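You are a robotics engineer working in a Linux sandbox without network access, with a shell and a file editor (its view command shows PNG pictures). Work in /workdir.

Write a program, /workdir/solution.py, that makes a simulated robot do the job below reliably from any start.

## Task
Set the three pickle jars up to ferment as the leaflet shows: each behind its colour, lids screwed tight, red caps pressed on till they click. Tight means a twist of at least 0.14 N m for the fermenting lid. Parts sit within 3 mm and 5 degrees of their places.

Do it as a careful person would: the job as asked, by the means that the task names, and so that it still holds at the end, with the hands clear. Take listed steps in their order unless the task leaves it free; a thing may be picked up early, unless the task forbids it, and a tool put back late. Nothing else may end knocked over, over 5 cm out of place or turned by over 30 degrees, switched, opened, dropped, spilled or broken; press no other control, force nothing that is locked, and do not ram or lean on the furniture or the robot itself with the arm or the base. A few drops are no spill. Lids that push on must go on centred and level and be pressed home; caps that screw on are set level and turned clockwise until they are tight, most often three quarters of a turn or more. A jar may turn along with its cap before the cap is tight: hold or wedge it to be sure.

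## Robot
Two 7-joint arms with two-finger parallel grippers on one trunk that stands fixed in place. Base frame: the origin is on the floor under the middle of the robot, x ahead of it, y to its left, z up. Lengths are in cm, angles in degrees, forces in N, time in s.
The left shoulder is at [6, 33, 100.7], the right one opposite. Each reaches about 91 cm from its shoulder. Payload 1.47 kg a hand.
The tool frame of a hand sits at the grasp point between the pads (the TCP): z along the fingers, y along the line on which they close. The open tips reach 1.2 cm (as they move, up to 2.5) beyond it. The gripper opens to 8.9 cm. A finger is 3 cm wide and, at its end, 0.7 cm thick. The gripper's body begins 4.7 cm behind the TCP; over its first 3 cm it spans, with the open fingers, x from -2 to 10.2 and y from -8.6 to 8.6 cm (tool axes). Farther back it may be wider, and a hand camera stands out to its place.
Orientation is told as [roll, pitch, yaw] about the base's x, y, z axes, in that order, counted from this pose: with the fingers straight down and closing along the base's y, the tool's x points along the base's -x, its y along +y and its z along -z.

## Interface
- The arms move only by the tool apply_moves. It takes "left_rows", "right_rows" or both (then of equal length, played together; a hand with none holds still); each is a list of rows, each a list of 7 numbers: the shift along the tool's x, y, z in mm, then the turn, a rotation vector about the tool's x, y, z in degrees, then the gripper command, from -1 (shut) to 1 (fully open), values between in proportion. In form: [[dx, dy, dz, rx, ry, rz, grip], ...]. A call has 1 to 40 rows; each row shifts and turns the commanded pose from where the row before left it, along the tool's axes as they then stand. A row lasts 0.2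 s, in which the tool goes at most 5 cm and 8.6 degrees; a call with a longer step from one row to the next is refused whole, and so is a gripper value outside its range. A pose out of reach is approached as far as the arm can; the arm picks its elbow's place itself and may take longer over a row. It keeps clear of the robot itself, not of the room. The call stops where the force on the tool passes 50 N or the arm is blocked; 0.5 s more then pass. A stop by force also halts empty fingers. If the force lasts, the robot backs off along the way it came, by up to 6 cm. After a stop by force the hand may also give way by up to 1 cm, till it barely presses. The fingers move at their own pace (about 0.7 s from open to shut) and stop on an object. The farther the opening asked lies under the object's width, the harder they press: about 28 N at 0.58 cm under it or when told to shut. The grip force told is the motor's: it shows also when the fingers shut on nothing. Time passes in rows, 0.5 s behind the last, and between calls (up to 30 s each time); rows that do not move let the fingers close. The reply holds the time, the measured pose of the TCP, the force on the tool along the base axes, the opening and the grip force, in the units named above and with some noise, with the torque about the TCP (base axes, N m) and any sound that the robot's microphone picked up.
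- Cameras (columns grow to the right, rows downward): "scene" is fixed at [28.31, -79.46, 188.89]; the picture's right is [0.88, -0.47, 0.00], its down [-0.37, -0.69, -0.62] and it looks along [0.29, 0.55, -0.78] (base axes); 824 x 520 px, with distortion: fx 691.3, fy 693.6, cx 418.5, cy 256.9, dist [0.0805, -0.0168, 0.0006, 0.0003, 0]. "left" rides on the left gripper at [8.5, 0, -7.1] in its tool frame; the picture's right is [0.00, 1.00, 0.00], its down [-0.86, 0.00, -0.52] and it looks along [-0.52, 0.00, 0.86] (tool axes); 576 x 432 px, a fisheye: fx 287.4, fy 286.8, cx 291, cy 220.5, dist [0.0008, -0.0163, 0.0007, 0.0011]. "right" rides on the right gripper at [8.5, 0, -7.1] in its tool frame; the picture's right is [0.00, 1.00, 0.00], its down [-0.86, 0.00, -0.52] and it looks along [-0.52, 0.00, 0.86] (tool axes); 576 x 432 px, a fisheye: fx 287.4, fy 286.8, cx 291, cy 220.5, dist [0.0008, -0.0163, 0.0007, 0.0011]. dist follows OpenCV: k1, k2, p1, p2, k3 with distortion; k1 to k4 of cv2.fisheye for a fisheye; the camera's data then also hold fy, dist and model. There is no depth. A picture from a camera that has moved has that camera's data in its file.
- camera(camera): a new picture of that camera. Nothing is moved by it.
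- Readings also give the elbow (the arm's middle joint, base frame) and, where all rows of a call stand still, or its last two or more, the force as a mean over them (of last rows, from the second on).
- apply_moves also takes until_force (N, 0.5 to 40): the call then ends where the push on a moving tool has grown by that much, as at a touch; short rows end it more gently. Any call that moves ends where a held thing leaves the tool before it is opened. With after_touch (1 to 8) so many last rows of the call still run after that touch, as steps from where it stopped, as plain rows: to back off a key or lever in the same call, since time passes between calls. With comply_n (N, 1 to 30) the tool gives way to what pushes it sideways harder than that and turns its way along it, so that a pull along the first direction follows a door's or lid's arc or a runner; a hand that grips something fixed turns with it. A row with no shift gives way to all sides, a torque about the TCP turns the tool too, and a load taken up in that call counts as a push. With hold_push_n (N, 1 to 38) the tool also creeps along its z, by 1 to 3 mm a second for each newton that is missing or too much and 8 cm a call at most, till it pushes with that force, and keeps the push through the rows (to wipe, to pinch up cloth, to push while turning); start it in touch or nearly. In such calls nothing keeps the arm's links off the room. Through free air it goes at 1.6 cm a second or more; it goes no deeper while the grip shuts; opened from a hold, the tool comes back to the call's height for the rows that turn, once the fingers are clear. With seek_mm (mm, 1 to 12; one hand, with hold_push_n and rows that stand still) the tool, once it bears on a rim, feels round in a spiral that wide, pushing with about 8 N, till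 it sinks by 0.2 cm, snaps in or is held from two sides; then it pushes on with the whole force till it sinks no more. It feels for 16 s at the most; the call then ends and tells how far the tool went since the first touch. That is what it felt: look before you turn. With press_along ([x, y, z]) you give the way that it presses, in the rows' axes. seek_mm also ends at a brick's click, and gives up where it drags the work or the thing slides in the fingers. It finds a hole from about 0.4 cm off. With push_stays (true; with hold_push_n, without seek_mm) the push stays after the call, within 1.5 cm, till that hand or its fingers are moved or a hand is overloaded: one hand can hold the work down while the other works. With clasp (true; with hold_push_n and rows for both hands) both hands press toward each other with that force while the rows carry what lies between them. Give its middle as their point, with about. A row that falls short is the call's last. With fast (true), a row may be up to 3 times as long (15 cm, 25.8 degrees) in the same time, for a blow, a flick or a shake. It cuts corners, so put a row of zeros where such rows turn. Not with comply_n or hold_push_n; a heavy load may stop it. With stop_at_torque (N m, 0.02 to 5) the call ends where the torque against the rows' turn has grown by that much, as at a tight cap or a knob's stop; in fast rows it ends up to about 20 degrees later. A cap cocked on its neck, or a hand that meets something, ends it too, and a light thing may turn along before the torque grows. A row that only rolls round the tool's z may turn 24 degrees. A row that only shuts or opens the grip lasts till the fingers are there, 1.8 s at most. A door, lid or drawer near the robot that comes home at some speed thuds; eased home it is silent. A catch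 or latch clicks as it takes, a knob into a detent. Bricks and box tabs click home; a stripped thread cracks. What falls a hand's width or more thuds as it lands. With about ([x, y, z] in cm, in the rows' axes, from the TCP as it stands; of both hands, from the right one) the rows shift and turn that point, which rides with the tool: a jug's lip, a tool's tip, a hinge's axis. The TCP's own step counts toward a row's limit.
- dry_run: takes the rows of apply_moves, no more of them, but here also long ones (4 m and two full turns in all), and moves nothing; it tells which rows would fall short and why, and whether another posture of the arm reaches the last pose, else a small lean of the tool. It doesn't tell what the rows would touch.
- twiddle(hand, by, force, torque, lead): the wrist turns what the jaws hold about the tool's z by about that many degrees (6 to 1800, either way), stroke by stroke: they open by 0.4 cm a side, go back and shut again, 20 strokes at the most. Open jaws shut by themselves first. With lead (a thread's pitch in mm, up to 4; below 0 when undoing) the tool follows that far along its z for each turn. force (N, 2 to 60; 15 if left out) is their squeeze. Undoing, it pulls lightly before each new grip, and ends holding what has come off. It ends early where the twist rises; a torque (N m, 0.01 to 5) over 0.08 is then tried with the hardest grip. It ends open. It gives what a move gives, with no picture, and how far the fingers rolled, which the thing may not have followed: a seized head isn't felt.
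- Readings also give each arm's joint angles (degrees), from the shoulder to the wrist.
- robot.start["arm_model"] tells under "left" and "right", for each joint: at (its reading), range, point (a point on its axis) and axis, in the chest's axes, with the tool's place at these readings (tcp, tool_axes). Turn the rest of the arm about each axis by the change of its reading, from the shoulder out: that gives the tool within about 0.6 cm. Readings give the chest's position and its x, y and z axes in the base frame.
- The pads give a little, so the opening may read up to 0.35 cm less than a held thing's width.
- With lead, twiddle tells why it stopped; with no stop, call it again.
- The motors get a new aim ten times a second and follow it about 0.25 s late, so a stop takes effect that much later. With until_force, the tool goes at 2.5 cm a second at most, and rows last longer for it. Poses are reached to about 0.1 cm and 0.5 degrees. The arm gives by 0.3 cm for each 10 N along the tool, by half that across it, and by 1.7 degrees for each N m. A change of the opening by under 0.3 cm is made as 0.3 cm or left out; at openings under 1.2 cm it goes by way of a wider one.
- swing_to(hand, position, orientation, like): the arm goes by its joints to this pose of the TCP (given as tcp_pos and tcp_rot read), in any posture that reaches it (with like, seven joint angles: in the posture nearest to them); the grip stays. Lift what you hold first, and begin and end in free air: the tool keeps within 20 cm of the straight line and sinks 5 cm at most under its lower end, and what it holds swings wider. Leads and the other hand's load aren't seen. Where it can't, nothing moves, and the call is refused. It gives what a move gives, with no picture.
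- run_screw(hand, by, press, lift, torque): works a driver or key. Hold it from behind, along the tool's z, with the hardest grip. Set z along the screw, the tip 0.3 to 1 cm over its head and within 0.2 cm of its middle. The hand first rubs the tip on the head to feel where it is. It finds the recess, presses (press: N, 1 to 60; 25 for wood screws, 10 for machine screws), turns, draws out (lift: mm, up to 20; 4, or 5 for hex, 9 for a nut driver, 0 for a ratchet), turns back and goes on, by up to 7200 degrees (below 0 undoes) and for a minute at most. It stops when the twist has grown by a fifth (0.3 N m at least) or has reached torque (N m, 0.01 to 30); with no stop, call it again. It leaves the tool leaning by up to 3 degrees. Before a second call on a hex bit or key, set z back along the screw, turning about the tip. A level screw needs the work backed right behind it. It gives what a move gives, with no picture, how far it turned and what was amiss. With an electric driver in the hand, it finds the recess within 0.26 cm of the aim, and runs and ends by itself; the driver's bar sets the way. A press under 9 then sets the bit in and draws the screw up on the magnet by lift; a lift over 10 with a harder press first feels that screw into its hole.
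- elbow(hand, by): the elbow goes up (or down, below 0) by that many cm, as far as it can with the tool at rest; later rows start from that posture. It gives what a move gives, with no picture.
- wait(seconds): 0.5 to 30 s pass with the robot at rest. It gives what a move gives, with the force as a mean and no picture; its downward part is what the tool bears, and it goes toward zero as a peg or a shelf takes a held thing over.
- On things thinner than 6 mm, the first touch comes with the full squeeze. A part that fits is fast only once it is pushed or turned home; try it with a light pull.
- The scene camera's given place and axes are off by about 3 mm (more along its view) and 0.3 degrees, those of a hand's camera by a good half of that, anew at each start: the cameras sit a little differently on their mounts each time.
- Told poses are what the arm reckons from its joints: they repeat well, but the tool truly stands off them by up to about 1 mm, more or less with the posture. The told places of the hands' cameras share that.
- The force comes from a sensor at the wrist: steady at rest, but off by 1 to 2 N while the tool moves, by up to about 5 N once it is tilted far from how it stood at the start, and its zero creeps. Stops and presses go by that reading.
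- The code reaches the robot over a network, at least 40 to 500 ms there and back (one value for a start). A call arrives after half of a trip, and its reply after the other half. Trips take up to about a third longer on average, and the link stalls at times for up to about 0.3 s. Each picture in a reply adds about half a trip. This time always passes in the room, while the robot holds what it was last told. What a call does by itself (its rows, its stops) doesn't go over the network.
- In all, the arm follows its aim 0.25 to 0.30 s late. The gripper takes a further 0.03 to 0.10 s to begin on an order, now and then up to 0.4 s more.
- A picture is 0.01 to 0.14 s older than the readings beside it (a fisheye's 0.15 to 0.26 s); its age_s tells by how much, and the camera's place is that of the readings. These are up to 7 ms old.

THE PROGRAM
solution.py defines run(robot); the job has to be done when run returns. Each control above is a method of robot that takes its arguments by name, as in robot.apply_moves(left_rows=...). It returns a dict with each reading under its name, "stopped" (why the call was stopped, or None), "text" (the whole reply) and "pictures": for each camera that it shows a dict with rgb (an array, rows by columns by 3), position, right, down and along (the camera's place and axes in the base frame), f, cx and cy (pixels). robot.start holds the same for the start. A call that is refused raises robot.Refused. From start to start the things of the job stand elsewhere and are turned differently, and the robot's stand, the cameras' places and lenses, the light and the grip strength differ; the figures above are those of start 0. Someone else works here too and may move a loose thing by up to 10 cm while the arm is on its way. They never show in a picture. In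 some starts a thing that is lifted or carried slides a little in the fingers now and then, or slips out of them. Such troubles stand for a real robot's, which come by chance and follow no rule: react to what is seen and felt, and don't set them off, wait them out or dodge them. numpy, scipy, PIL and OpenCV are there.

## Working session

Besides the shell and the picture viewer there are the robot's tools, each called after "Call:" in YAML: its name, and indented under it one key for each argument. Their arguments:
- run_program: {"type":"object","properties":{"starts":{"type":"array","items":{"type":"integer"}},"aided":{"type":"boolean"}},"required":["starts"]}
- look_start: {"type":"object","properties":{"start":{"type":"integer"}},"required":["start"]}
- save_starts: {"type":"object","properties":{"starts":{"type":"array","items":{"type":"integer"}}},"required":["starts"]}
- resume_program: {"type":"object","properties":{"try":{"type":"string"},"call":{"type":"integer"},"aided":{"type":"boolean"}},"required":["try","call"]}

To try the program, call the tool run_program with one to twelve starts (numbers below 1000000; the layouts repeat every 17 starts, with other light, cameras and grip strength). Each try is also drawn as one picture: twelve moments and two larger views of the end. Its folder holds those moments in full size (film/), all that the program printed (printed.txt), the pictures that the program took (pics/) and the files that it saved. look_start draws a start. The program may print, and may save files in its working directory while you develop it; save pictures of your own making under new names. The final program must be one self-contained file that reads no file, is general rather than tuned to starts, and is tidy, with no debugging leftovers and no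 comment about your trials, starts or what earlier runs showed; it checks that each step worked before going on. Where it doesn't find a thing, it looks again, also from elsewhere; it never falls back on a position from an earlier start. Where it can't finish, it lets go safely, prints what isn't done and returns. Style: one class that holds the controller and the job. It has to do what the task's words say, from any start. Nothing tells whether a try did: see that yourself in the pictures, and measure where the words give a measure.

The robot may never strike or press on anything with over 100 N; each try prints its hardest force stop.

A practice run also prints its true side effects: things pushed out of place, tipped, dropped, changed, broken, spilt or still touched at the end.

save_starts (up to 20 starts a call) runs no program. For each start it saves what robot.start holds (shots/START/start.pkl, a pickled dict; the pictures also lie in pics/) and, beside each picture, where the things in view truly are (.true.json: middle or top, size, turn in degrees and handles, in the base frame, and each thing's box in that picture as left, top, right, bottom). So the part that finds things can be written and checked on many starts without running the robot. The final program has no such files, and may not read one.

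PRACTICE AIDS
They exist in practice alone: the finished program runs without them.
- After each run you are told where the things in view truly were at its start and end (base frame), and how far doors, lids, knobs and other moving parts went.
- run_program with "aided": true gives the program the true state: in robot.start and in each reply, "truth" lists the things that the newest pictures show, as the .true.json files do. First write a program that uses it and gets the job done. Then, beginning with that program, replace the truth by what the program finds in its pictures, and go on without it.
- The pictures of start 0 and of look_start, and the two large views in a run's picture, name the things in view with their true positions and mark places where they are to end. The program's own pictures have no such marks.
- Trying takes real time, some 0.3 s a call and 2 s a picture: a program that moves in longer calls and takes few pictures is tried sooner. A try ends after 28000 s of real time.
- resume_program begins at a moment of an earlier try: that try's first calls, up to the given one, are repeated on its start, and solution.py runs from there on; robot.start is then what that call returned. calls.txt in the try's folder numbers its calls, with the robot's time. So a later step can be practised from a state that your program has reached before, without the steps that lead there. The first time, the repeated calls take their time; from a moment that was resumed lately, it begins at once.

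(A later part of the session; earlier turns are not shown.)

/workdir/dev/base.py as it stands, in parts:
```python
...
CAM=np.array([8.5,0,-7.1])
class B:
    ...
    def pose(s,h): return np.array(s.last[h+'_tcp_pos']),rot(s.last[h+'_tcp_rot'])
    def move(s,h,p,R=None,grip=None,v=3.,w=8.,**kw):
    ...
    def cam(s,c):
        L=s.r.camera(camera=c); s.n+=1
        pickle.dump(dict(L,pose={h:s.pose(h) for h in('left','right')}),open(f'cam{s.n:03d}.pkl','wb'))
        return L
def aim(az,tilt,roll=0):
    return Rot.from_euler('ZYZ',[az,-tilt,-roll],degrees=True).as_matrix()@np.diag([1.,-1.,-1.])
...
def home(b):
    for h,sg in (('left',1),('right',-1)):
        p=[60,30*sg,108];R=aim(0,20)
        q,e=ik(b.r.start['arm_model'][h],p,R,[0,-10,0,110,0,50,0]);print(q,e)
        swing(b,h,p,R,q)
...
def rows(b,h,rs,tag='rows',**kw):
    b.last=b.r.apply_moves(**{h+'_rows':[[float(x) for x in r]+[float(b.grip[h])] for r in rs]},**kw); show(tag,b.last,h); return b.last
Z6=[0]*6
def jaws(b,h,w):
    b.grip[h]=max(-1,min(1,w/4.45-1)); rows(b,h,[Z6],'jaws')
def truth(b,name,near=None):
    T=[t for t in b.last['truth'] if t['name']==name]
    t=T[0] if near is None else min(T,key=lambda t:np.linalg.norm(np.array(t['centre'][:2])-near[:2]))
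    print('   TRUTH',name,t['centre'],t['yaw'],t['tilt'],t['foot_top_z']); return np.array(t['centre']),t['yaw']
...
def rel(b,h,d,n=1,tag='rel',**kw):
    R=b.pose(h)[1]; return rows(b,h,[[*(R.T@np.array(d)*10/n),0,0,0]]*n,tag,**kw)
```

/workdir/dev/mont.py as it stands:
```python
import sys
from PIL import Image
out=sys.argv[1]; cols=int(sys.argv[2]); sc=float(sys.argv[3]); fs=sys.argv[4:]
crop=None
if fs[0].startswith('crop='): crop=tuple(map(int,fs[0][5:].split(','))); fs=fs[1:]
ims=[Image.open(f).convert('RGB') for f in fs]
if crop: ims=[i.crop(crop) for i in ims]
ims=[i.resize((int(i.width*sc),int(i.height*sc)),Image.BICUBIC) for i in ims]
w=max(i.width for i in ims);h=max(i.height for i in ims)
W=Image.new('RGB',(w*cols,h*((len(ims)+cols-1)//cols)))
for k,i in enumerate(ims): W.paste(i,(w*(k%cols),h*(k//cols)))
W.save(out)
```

```bash
cd /workdir; cat $(ls -d runs/* | tail -1)/log.txt | egrep -v "^(move)" | sed -E 's/\] \[[^]]*\] F/] F/' | cut -c1-170
```

```text
rows [70.41, 14.17, 95.82] F [0.1, 0.4, 0.0] T [-0.07, 0.01, 0.01] w 7.32 0.1  132.3 
   TRUTH fermenting lid [70.4, 14.0, 85.0] 150.0 0 [83.6, 86.3]
   TRUTH airlock [79.1, 0.0, 78.7] 170.0 0 [74.0, 83.4]
jaws [76.1, 0.03, 89.87] F [0.1, 0.1, 0.9] T [0.07, 0.06, 0.01] w 5.53 0.0  138.6 
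   TRUTH airlock [79.1, 0.0, 78.7] 170.0 0 [74.0, 83.4]
jaws [78.5, 0.21, 82.15] F [0.2, 0.5, 0.7] T [0.01, 0.05, -0.03] w 3.35 26.9  142.7 
rel [78.51, 0.18, 97.92] F [0.1, -0.2, -0.3] T [0.06, -0.02, 0.03] w 3.35 27.8  145.4 
   TRUTH airlock [79.1, -0.1, 94.5] 170.0 1 [89.8, 99.2]
rel [69.71, 14.27, 97.85] F [0.0, -0.1, 0.3] T [0.07, 0.03, 0.01] w 3.35 28.2  148.2 
   TRUTH airlock [70.3, 14.0, 94.4] 170.0 1 [89.7, 99.1]
rel [69.82, 14.3, 94.97] F [0.1, 0.3, 0.5] T [0.04, 0.06, 0.0] w 3.35 27.9  149.4 
rows [69.82, 14.29, 95.01] F [0.0, 0.2, 0.5] T [0.05, 0.05, 0.0] w 3.35 27.8  150.7 
   TRUTH airlock [70.4, 14.0, 91.6] 170.0 1 [86.8, 96.3]
rel [69.76, 14.32, 92.65] F [0.0, 0.1, 1.2] T [0.04, 0.01, 0.01] w 3.35 28.1 in row 27 (left hand): the force on the tool changed by as much as  156.8 
   TRUTH airlock [70.4, 14.0, 89.2] 170.0 1 [84.5, 93.9]
push [69.77, 14.32, 92.65] F [-0.1, 0.2, 3.1] T [0.05, 0.01, 0.01] w 3.35 27.8  158.1 
   TRUTH airlock [70.4, 14.0, 89.2] 170.0 1 [84.5, 93.9]
push [69.77, 14.32, 92.65] F [-0.6, 0.6, 5.6] T [0.05, 0.03, 0.01] w 3.35 28.9  159.3 
   TRUTH airlock [70.4, 14.0, 89.2] 170.0 1 [84.5, 93.9]
push [69.78, 14.31, 92.65] F [-1.2, 0.8, 6.6] T [0.06, 0.07, 0.0] w 3.35 28.1  160.6 
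   TRUTH airlock [70.4, 14.0, 89.2] 170.0 1 [84.5, 93.9]
push [69.79, 14.29, 92.65] F [-2.2, 1.5, 9.4] T [0.1, 0.13, 0.01] w 3.35 27.9  161.8 
   TRUTH airlock [70.4, 14.0, 89.2] 170.0 1 [84.5, 93.9]
push [69.81, 14.28, 92.65] F [-2.9, 1.9, 11.2] T [0.11, 0.2, 0.02] w 3.35 28.5  163.1 
   TRUTH airlock [70.4, 14.0, 89.2] 170.0 1 [84.5, 93.9]
push [69.8, 14.28, 92.64] F [-2.5, 1.9, 12.9] T [0.08, 0.22, 0.0] w 3.35 27.7  164.3 
   TRUTH airlock [70.4, 14.0, 89.2] 170.0 1 [84.5, 93.9]
push [69.81, 14.28, 92.64] F [-3.0, 2.2, 14.3] T [0.12, 0.25, 0.02] w 3.35 28.0  165.6 
   TRUTH airlock [70.4, 14.0, 89.2] 170.0 1 [84.5, 93.9]
push [69.84, 14.27, 92.62] F [-3.1, 2.3, 16.1] T [0.08, 0.24, 0.0] w 3.35 27.7  166.8 
   TRUTH airlock [70.5, 14.0, 89.2] 170.0 1 [84.5, 93.9]
push [69.87, 14.26, 92.62] F [-3.8, 2.6, 17.3] T [0.08, 0.23, 0.01] w 3.35 27.8  168.1 
   TRUTH airlock [70.5, 14.0, 89.2] 170.0 0 [84.5, 93.9]
push [69.88, 14.27, 92.61] F [-3.4, 2.3, 19.1] T [-0.02, 0.2, -0.02] w 3.35 27.7  169.3 
   TRUTH airlock [70.5, 14.0, 89.2] 170.0 0 [84.5, 93.9]
push [69.92, 14.25, 92.61] F [-3.9, 2.6, 20.3] T [0.01, 0.22, -0.01] w 3.35 28.0  170.6 
   TRUTH airlock [70.5, 14.0, 89.2] 170.0 0 [84.5, 93.9]
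push [69.95, 14.24, 92.61] F [-5.0, 3.0, 23.1] T [0.02, 0.2, 0.01] w 3.35 28.4  171.8 
   TRUTH airlock [70.5, 13.9, 89.2] 170.0 0 [84.5, 93.9]
push [69.97, 14.24, 92.61] F [-5.8, 3.1, 24.3] T [0.04, 0.19, 0.0] w 3.35 27.6  173.1 
   TRUTH airlock [70.6, 13.9, 89.2] 170.0 0 [84.5, 93.9]
push [69.96, 14.25, 92.6] F [-5.7, 2.9, 26.3] T [0.0, 0.18, -0.01] w 3.35 27.6  174.3 
   TRUTH airlock [70.6, 13.9, 89.2] 170.0 0 [84.5, 93.9]
push [69.97, 14.25, 92.6] F [-5.8, 3.0, 27.3] T [-0.01, 0.18, -0.02] w 3.35 27.5  175.6 
   TRUTH airlock [70.6, 13.9, 89.2] 169.0 0 [84.5, 93.9]
push [70.0, 14.24, 92.59] F [-6.3, 3.3, 29.6] T [0.02, 0.17, -0.01] w 3.35 28.2  176.8 
   TRUTH airlock [70.6, 13.9, 89.2] 169.0 1 [84.5, 93.9]
rel [70.01, 14.25, 92.59] F [-3.7, 2.0, 22.1] T [0.0, 0.0, -0.02] w 3.35 27.7  177.8 
jaws [69.96, 14.29, 92.58] F [-0.1, 0.3, 0.5] T [0.04, 0.02, -0.01] w 4.97 0.0  179.7 
rel [66.58, 15.52, 95.8] F [-0.1, 0.6, 0.6] T [0.01, 0.02, -0.03] w 4.97 0.1  181.2 
   TRUTH airlock [70.5, 14.0, 89.2] 169.0 0 [84.5, 93.9]
   TRUTH airlock float [52.4, -2.2, 75.8] 148.0 0 [74.0, 77.6]
jaws [49.35, -2.32, 90.05] F [0.1, -0.2, 0.5] T [0.06, 0.02, 0.0] w 4.45 0.0  189.9 
   TRUTH airlock float [52.4, -2.2, 75.8] 148.0 0 [74.0, 77.6]
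jaws [52.13, -2.15, 78.95] F [0.0, -0.1, 0.8] T [0.03, 0.02, 0.01] w 2.12 27.7  194.6 
rel [52.1, -2.1, 102.55] F [0.1, 0.0, 0.1] T [0.02, 0.02, 0.0] w 2.12 27.9  197.2 
   TRUTH airlock float [52.3, -2.2, 99.4] 147.0 0 [97.6, 101.2]
rel [70.21, 14.1, 102.57] F [-0.1, 0.0, 0.7] T [0.04, -0.01, 0.0] w 2.12 28.0  200.0 
   TRUTH airlock float [70.4, 13.9, 99.4] 147.0 0 [97.6, 101.2]
rel [70.18, 14.24, 99.7] F [0.0, 0.1, 0.4] T [0.01, 0.0, 0.0] w 2.12 28.1  201.3 
rows [70.16, 14.22, 99.67] F [0.0, 0.2, 0.3] T [0.0, 0.01, 0.0] w 2.12 27.9  202.5 
   TRUTH airlock float [70.4, 14.1, 96.5] 147.0 0 [94.7, 98.3]
rel [70.15, 14.19, 96.69] F [-0.2, 0.4, 1.3] T [-0.03, 0.03, 0.0] w 2.12 28.0 in row 18 (left hand): the force on the tool changed by as much as  206.8 
   TRUTH airlock float [70.4, 14.0, 93.5] 147.0 0 [91.7, 95.3]
rel [70.16, 14.21, 96.86] F [-0.3, 0.2, 0.3] T [0.0, -0.04, 0.0] w 2.12 27.4  207.7 
jaws [70.17, 14.21, 96.86] F [-0.3, 0.1, 0.4] T [0.02, -0.03, 0.0] w 3.24 0.1  208.9 
rel [70.13, 14.22, 101.78] F [-0.2, -0.1, 0.1] T [0.03, -0.02, 0.0] w 3.24 0.0  210.3 
   TRUTH airlock float [70.4, 14.0, 90.8] 140.0 0 [89.0, 92.6]
   TRUTH dust cap [61.0, -14.5, 75.7] -90.0 0 [75.0, 76.5]
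jaws [57.94, -14.44, 89.91] F [-0.2, -0.3, 0.2] T [0.06, -0.02, 0.01] w 6.04 0.1  217.9 
   TRUTH dust cap [61.0, -14.5, 75.7] -90.0 0 [75.0, 76.5]
jaws [60.83, -14.48, 77.81] F [0.0, 0.0, 0.7] T [0.04, 0.02, 0.0] w 3.96 28.1  223.0 
rel [60.67, -14.31, 100.55] F [0.0, -0.1, 0.8] T [0.06, 0.0, 0.0] w 3.96 28.1  225.8 
   TRUTH dust cap [60.8, -14.5, 98.5] -90.0 0 [97.8, 99.3]
rel [70.32, 14.08, 100.54] F [-0.3, -0.2, 0.0] T [0.05, -0.06, 0.0] w 3.96 27.6  228.6 
   TRUTH dust cap [70.5, 13.9, 98.5] -90.0 0 [97.7, 99.2]
rel [70.25, 14.25, 97.64] F [-0.1, 0.1, 0.5] T [0.01, 0.0, 0.0] w 3.96 28.0  229.8 
rows [70.23, 14.18, 97.57] F [-0.4, 0.0, 0.3] T [0.02, -0.05, 0.0] w 3.96 28.1  231.1 
   TRUTH dust cap [70.4, 14.0, 95.5] -90.0 0 [94.8, 96.3]
rel [70.2, 14.21, 96.65] F [-0.3, 0.0, 1.5] T [0.02, -0.07, 0.0] w 3.96 27.4 in row 13 (left hand): the force on the tool changed by as much as  234.4 
   TRUTH dust cap [70.4, 14.1, 94.6] -90.0 0 [93.9, 95.4]
push [70.21, 14.21, 96.65] F [0.0, -0.2, 2.8] T [0.02, -0.05, 0.01] w 3.96 27.8  235.6 
   TRUTH dust cap [70.4, 14.1, 94.6] -90.0 1 [93.9, 95.4]
push [70.24, 14.19, 96.64] F [0.1, -0.3, 3.6] T [0.01, -0.08, 0.01] w 3.96 27.3  236.9 
   TRUTH dust cap [70.4, 14.0, 94.6] -90.0 1 [93.8, 95.4]
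push [70.21, 14.2, 96.63] F [0.3, -0.3, 4.1] T [0.0, -0.08, 0.0] w 3.96 27.6  238.1 
   TRUTH dust cap [70.4, 14.1, 94.6] -90.0 1 [93.8, 95.4]
push [70.27, 14.17, 96.57] F [0.3, -0.4, 5.0] T [0.0, -0.08, 0.01] w 3.96 27.8  239.4 
   TRUTH dust cap [70.5, 14.0, 94.5] -90.0 3 [93.7, 95.4]
push [70.26, 14.16, 96.54] F [0.0, -0.5, 5.5] T [-0.06, -0.07, 0.01] w 3.96 28.0  240.6 
   TRUTH dust cap [70.5, 14.0, 94.5] -90.0 4 [93.6, 95.4]
push [70.19, 14.22, 95.99] F [-0.1, -0.1, 0.0] T [0.03, -0.02, 0.01] w 3.96 27.9  241.8 
   TRUTH dust cap [70.4, 14.0, 94.0] -90.0 5 [93.0, 95.0]
push [70.19, 14.22, 95.99] F [-0.2, -0.2, 0.1] T [0.05, -0.03, 0.01] w 3.96 27.7  243.1 
   TRUTH dust cap [70.4, 14.0, 94.0] -90.0 5 [93.0, 95.0]
push [70.17, 14.21, 95.88] F [0.1, -0.2, 0.1] T [0.05, 0.01, 0.01] w 3.96 27.6  244.3 
   TRUTH dust cap [70.4, 14.0, 93.9] -90.0 5 [92.9, 94.9]
push [70.19, 14.21, 95.77] F [0.2, -0.1, 0.2] T [0.04, 0.03, 0.0] w 3.96 28.0  245.6 
   TRUTH dust cap [70.4, 14.0, 93.8] -90.0 5 [92.8, 94.7]
push [70.19, 14.21, 95.72] F [-0.1, -0.2, 1.4] T [0.05, 0.02, 0.0] w 3.96 27.2  246.8 
   TRUTH dust cap [70.4, 14.0, 93.7] -90.0 5 [92.7, 94.7]
push [70.2, 14.21, 95.71] F [-0.4, 0.0, 3.3] T [0.02, 0.05, 0.0] w 3.96 27.3  248.1 
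   TRUTH dust cap [70.4, 14.0, 93.7] -90.0 5 [92.7, 94.7]
push [70.21, 14.2, 95.7] F [-0.7, 0.1, 4.6] T [0.02, 0.06, 0.0] w 3.96 28.1  249.3 
   TRUTH dust cap [70.4, 14.0, 93.7] -90.0 5 [92.7, 94.7]
push [70.21, 14.2, 95.7] F [-0.7, 0.0, 4.6] T [0.03, 0.06, 0.0] w 3.96 27.7  250.6 
   TRUTH dust cap [70.4, 14.0, 93.7] -90.0 5 [92.7, 94.7]
push [70.18, 14.25, 95.66] F [-0.7, 0.1, 6.0] T [0.05, 0.03, 0.01] w 3.96 27.8  251.8 
   TRUTH dust cap [70.4, 14.1, 93.6] -90.0 5 [92.6, 94.6]
push [70.23, 14.26, 95.65] F [-0.8, 0.3, 6.9] T [0.04, 0.01, 0.01] w 3.96 28.0  253.1 
   TRUTH dust cap [70.4, 14.1, 93.6] -90.0 5 [92.6, 94.6]
push [70.28, 14.25, 95.61] F [-0.8, 0.4, 7.9] T [0.08, -0.03, 0.01] w 3.96 27.7  254.5 
   TRUTH dust cap [70.5, 14.1, 93.6] -90.0 3 [92.7, 94.5]
rel [70.22, 14.26, 95.61] F [-0.2, 0.3, 5.9] T [0.02, 0.07, 0.0] w 3.96 27.8  255.6 
jaws [70.2, 14.27, 95.6] F [-0.2, 0.4, 0.7] T [-0.03, -0.02, -0.01] w 5.53 0.0  257.0 
rel [70.12, 14.16, 100.17] F [0.3, 0.2, -0.1] T [0.0, 0.04, -0.01] w 5.53 0.0  258.5 
   TRUTH dust cap [70.5, 14.0, 93.6] -91.0 0 [92.8, 94.3]
   TRUTH airlock [70.5, 14.0, 89.2] 167.0 0 [84.5, 93.9]
```

```bash
cd /workdir
ls runs/007_start12/pics/*left.png | wc -l; python3 dev/mont.py dev/a.png 5 1.0 crop=120,90,460,410 $(ls runs/007_start12/pics/*left.png | tail -18)
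cat dev/base.py > solution.py; cat >> solution.py <<'E'
def run(robot):
    b=B(robot); h='left'; b.grip[h]=-1; b.cam(h); rows(b,h,[Z6]); j=np.array([70,14]);R=b.pose(h)[1]
    for f in (10,14,18,22,26,30,34,38):
        L=rows(b,h,[Z6]*8,'push%d'%f,hold_push_n=f,press_along=[float(x) for x in R.T@[0,0,-1]]); truth(b,'dust cap',j)
    L=rows(b,h,[Z6]*8,'push3',hold_push_n=2,press_along=[float(x) for x in R.T@[0,0,-1]])
    jaws(b,h,5.5); rel(b,h,[0,0,5],4);truth(b,'dust cap',j);truth(b,'airlock',j)
E
```

```text
19
```

Call:
resume_program:
  try: "007_start12"
  call: 162
  aided: true

```text
start 12: the program ran to its end; ended at 278 s after 13 calls; force stops 0; side effects: none; picture: runs/008_start12/film.png
truly, at the start (base frame, cm): jar stand middle [68.7, 6.0, 75.7], turned -93.0 degrees; red cabbage jar middle [75.0, 29.2, 80.0], turned -78.0 degrees; airlock middle [54.3, -22.8, 78.7], turned 81.0 degrees; airlock float middle [73.3, -33.4, 76.8], turned 56.0 degrees; carrot jar middle [71.1, 47.2, 80.0], turned -78.0 degrees; airlock middle [79.1, 0.0, 78.7], turned 170.0 degrees; airlock float middle [68.5, -22.0, 76.8], turned -90.0 degrees; gherkin jar middle [73.0, 38.2, 80.0], turned -78.0 degrees; airlock middle [58.0, -38.1, 78.7], turned -30.0 degrees; airlock float middle [52.4, -2.2, 75.8], turned 148.0 degrees; fermenting lid middle [59.4, 44.7, 76.3], turned -78.0 degrees; dust cap middle [61.0, -14.5, 75.7], turned -90.0 degrees; fermenting lid middle [62.3, 36.4, 76.3], turned 65.0 degrees; dust cap middle [61.0, -22.0, 75.7], turned -90.0 degrees; fermenting lid middle [63.2, 26.7, 76.3], turned -78.0 degrees; dust cap middle [61.0, -29.5, 75.7], turned -90.0 degrees
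truly, at the end (base frame, cm): jar stand middle [67.0, 6.4, 75.7], turned -106.0 degrees; red cabbage jar middle [70.5, 14.0, 80.0], turned -106.0 degrees; airlock middle [54.3, -22.8, 78.7], turned 81.0 degrees; airlock float middle [73.3, -33.4, 76.8], turned 56.0 degrees; carrot jar middle [71.1, 47.2, 80.0], turned -78.0 degrees; airlock middle [70.5, 14.0, 89.2], turned 163.0 degrees; airlock float middle [68.5, -22.0, 76.8], turned -90.0 degrees; gherkin jar middle [73.0, 38.2, 80.0], turned -78.0 degrees; airlock middle [58.0, -38.1, 78.7], turned -30.0 degrees; airlock float middle [70.4, 14.0, 90.8], turned 135.0 degrees; fermenting lid middle [59.4, 44.7, 76.3], turned -78.0 degrees; dust cap middle [70.5, 14.0, 93.5], turned -96.0 degrees; fermenting lid middle [62.3, 36.4, 76.3], turned 65.0 degrees; dust cap middle [61.0, -22.0, 75.7], turned -90.0 degrees; fermenting lid middle [70.5, 14.0, 85.0], turned 149.0 degrees; dust cap middle [61.0, -29.5, 75.7], turned -90.0 degrees
```

```bash
cd /workdir; cat $(ls -d runs/* | tail -1)/log.txt | egrep -v "^(move)" | cut -c1-220
```

```text
rows [70.22, 14.2, 95.6] [0.2, 10.4, 159.7] F [-0.3, 0.6, 7.7] T [0.01, 0.03, 0.0] w 3.96 27.9  255.5 
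push10 [70.32, 14.2, 95.57] [0.2, 10.7, 159.7] F [-0.3, 0.0, 10.1] T [0.01, 0.02, 0.0] w 3.96 27.8  257.8 
   TRUTH dust cap [70.5, 14.0, 93.6] -90.0 1 [92.7, 94.4]
push14 [70.37, 14.15, 95.55] [0.2, 11.1, 159.7] F [-0.7, 0.5, 13.7] T [0.01, 0.03, 0.0] w 3.96 27.7  260.0 
   TRUTH dust cap [70.6, 14.0, 93.5] -90.0 2 [92.7, 94.4]
push18 [70.38, 14.14, 95.46] [0.2, 11.4, 159.7] F [-1.5, 0.8, 18.2] T [-0.02, -0.02, -0.01] w 3.96 28.0  262.3 {'heard': 'snap'}
   TRUTH dust cap [70.6, 14.0, 93.5] -91.0 0 [92.7, 94.2]
push22 [70.43, 14.1, 95.47] [0.2, 11.7, 159.7] F [-2.1, 0.9, 22.0] T [-0.01, 0.02, 0.0] w 3.96 28.3  264.5 
   TRUTH dust cap [70.6, 13.9, 93.5] -91.0 1 [92.7, 94.2]
push26 [70.58, 14.04, 95.45] [0.4, 12.1, 159.7] F [-2.1, 0.2, 26.2] T [-0.1, 0.01, -0.01] w 3.96 27.5  266.8 
   TRUTH dust cap [70.8, 13.9, 93.5] -91.0 2 [92.6, 94.3]
push30 [70.58, 14.0, 95.24] [0.3, 12.4, 159.7] F [-1.9, 0.3, 28.5] T [-0.12, -0.04, 0.0] w 3.96 27.6  269.0 
   TRUTH dust cap [70.8, 13.8, 93.5] -91.0 2 [92.6, 94.3]
push34 [70.76, 14.07, 95.07] [0.0, 12.8, 159.7] F [-1.7, 0.9, 32.7] T [-0.05, -0.06, -0.01] w 3.96 27.5  271.2 
   TRUTH dust cap [70.9, 13.9, 93.5] -92.0 3 [92.6, 94.4]
push38 [70.79, 14.08, 93.72] [0.1, 12.6, 159.8] F [-1.1, 0.8, 30.8] T [0.02, -0.06, 0.02] w 3.87 26.9  273.5 
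   TRUTH dust cap [70.9, 14.0, 93.5] -95.0 3 [92.6, 94.3]
push3 [70.25, 14.24, 93.63] [0.3, 10.6, 159.7] F [1.2, -0.6, 3.2] T [-0.03, -0.24, 0.0] w 3.87 26.1  275.7 
jaws [70.12, 14.21, 93.4] [0.2, 10.1, 159.7] F [0.1, -0.1, 0.7] T [0.05, 0.04, 0.0] w 5.49 0.0  276.8 
rel [70.1, 14.22, 98.48] [0.2, 10.1, 159.7] F [-0.1, 0.3, 0.3] T [-0.02, -0.02, -0.01] w 5.49 0.0  278.2 
   TRUTH dust cap [70.5, 14.0, 93.5] -96.0 0 [92.7, 94.2]
   TRUTH airlock [70.5, 14.0, 89.2] 163.0 0 [84.5, 93.9]
```

View /workdir/dev/a.png

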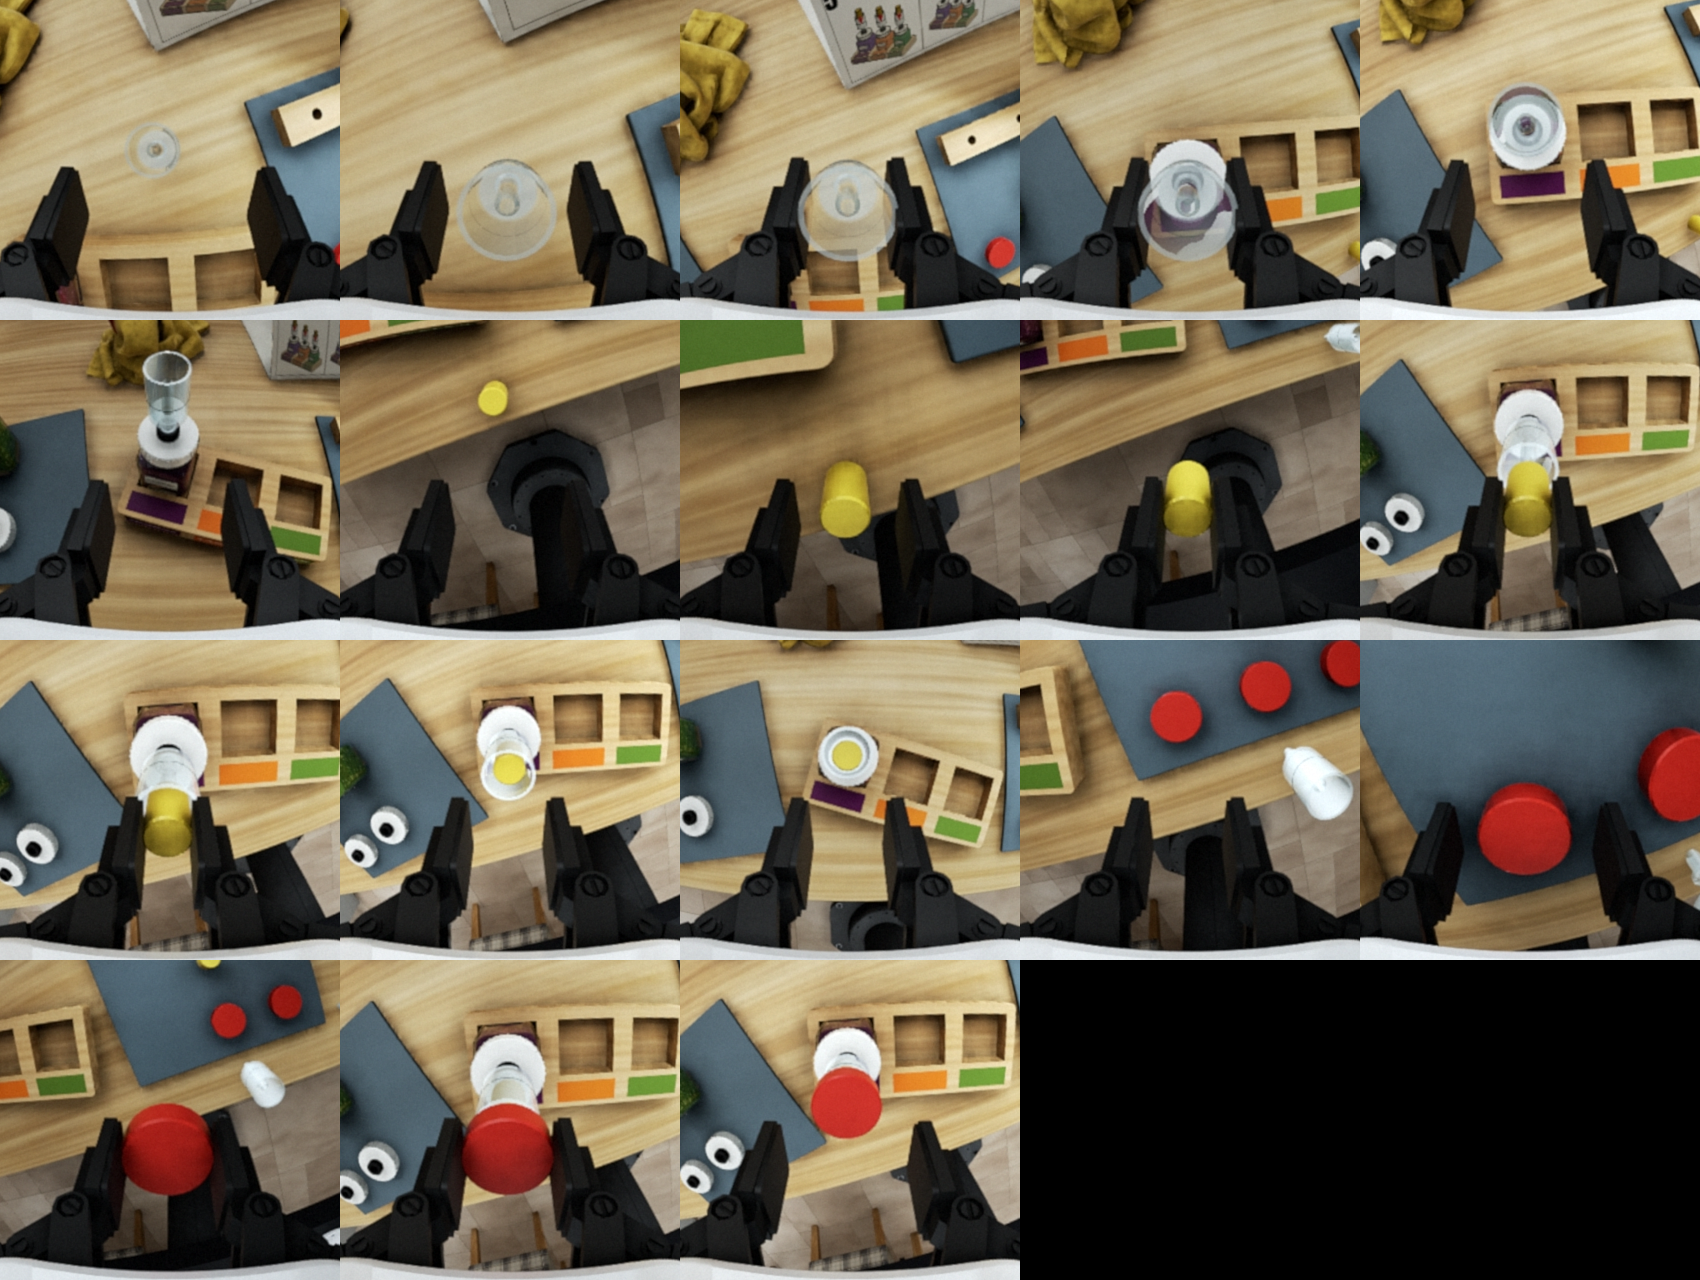

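```bash
cd /workdir; df -h . | tail -1
cat dev/base.py > solution.py; cat >> solution.py <<'E'
def run(robot):
    b=B(robot); home(b)
    for h,ys in (('right',(-4,-22,-40)),('left',(14,32,50))):
        for x,t,Y in ((82,20,ys[::-1]),(57,25,ys)):
            for y in Y:
                R=aim(0,t); b.move(h,np.array([x,y,106])-R@CAM,R,v=4); rows(b,h,[Z6]); b.cam(h)
    b.cam('scene')
E
```

```text
/dev/vda        252G  1.6G   80G   2% /
```

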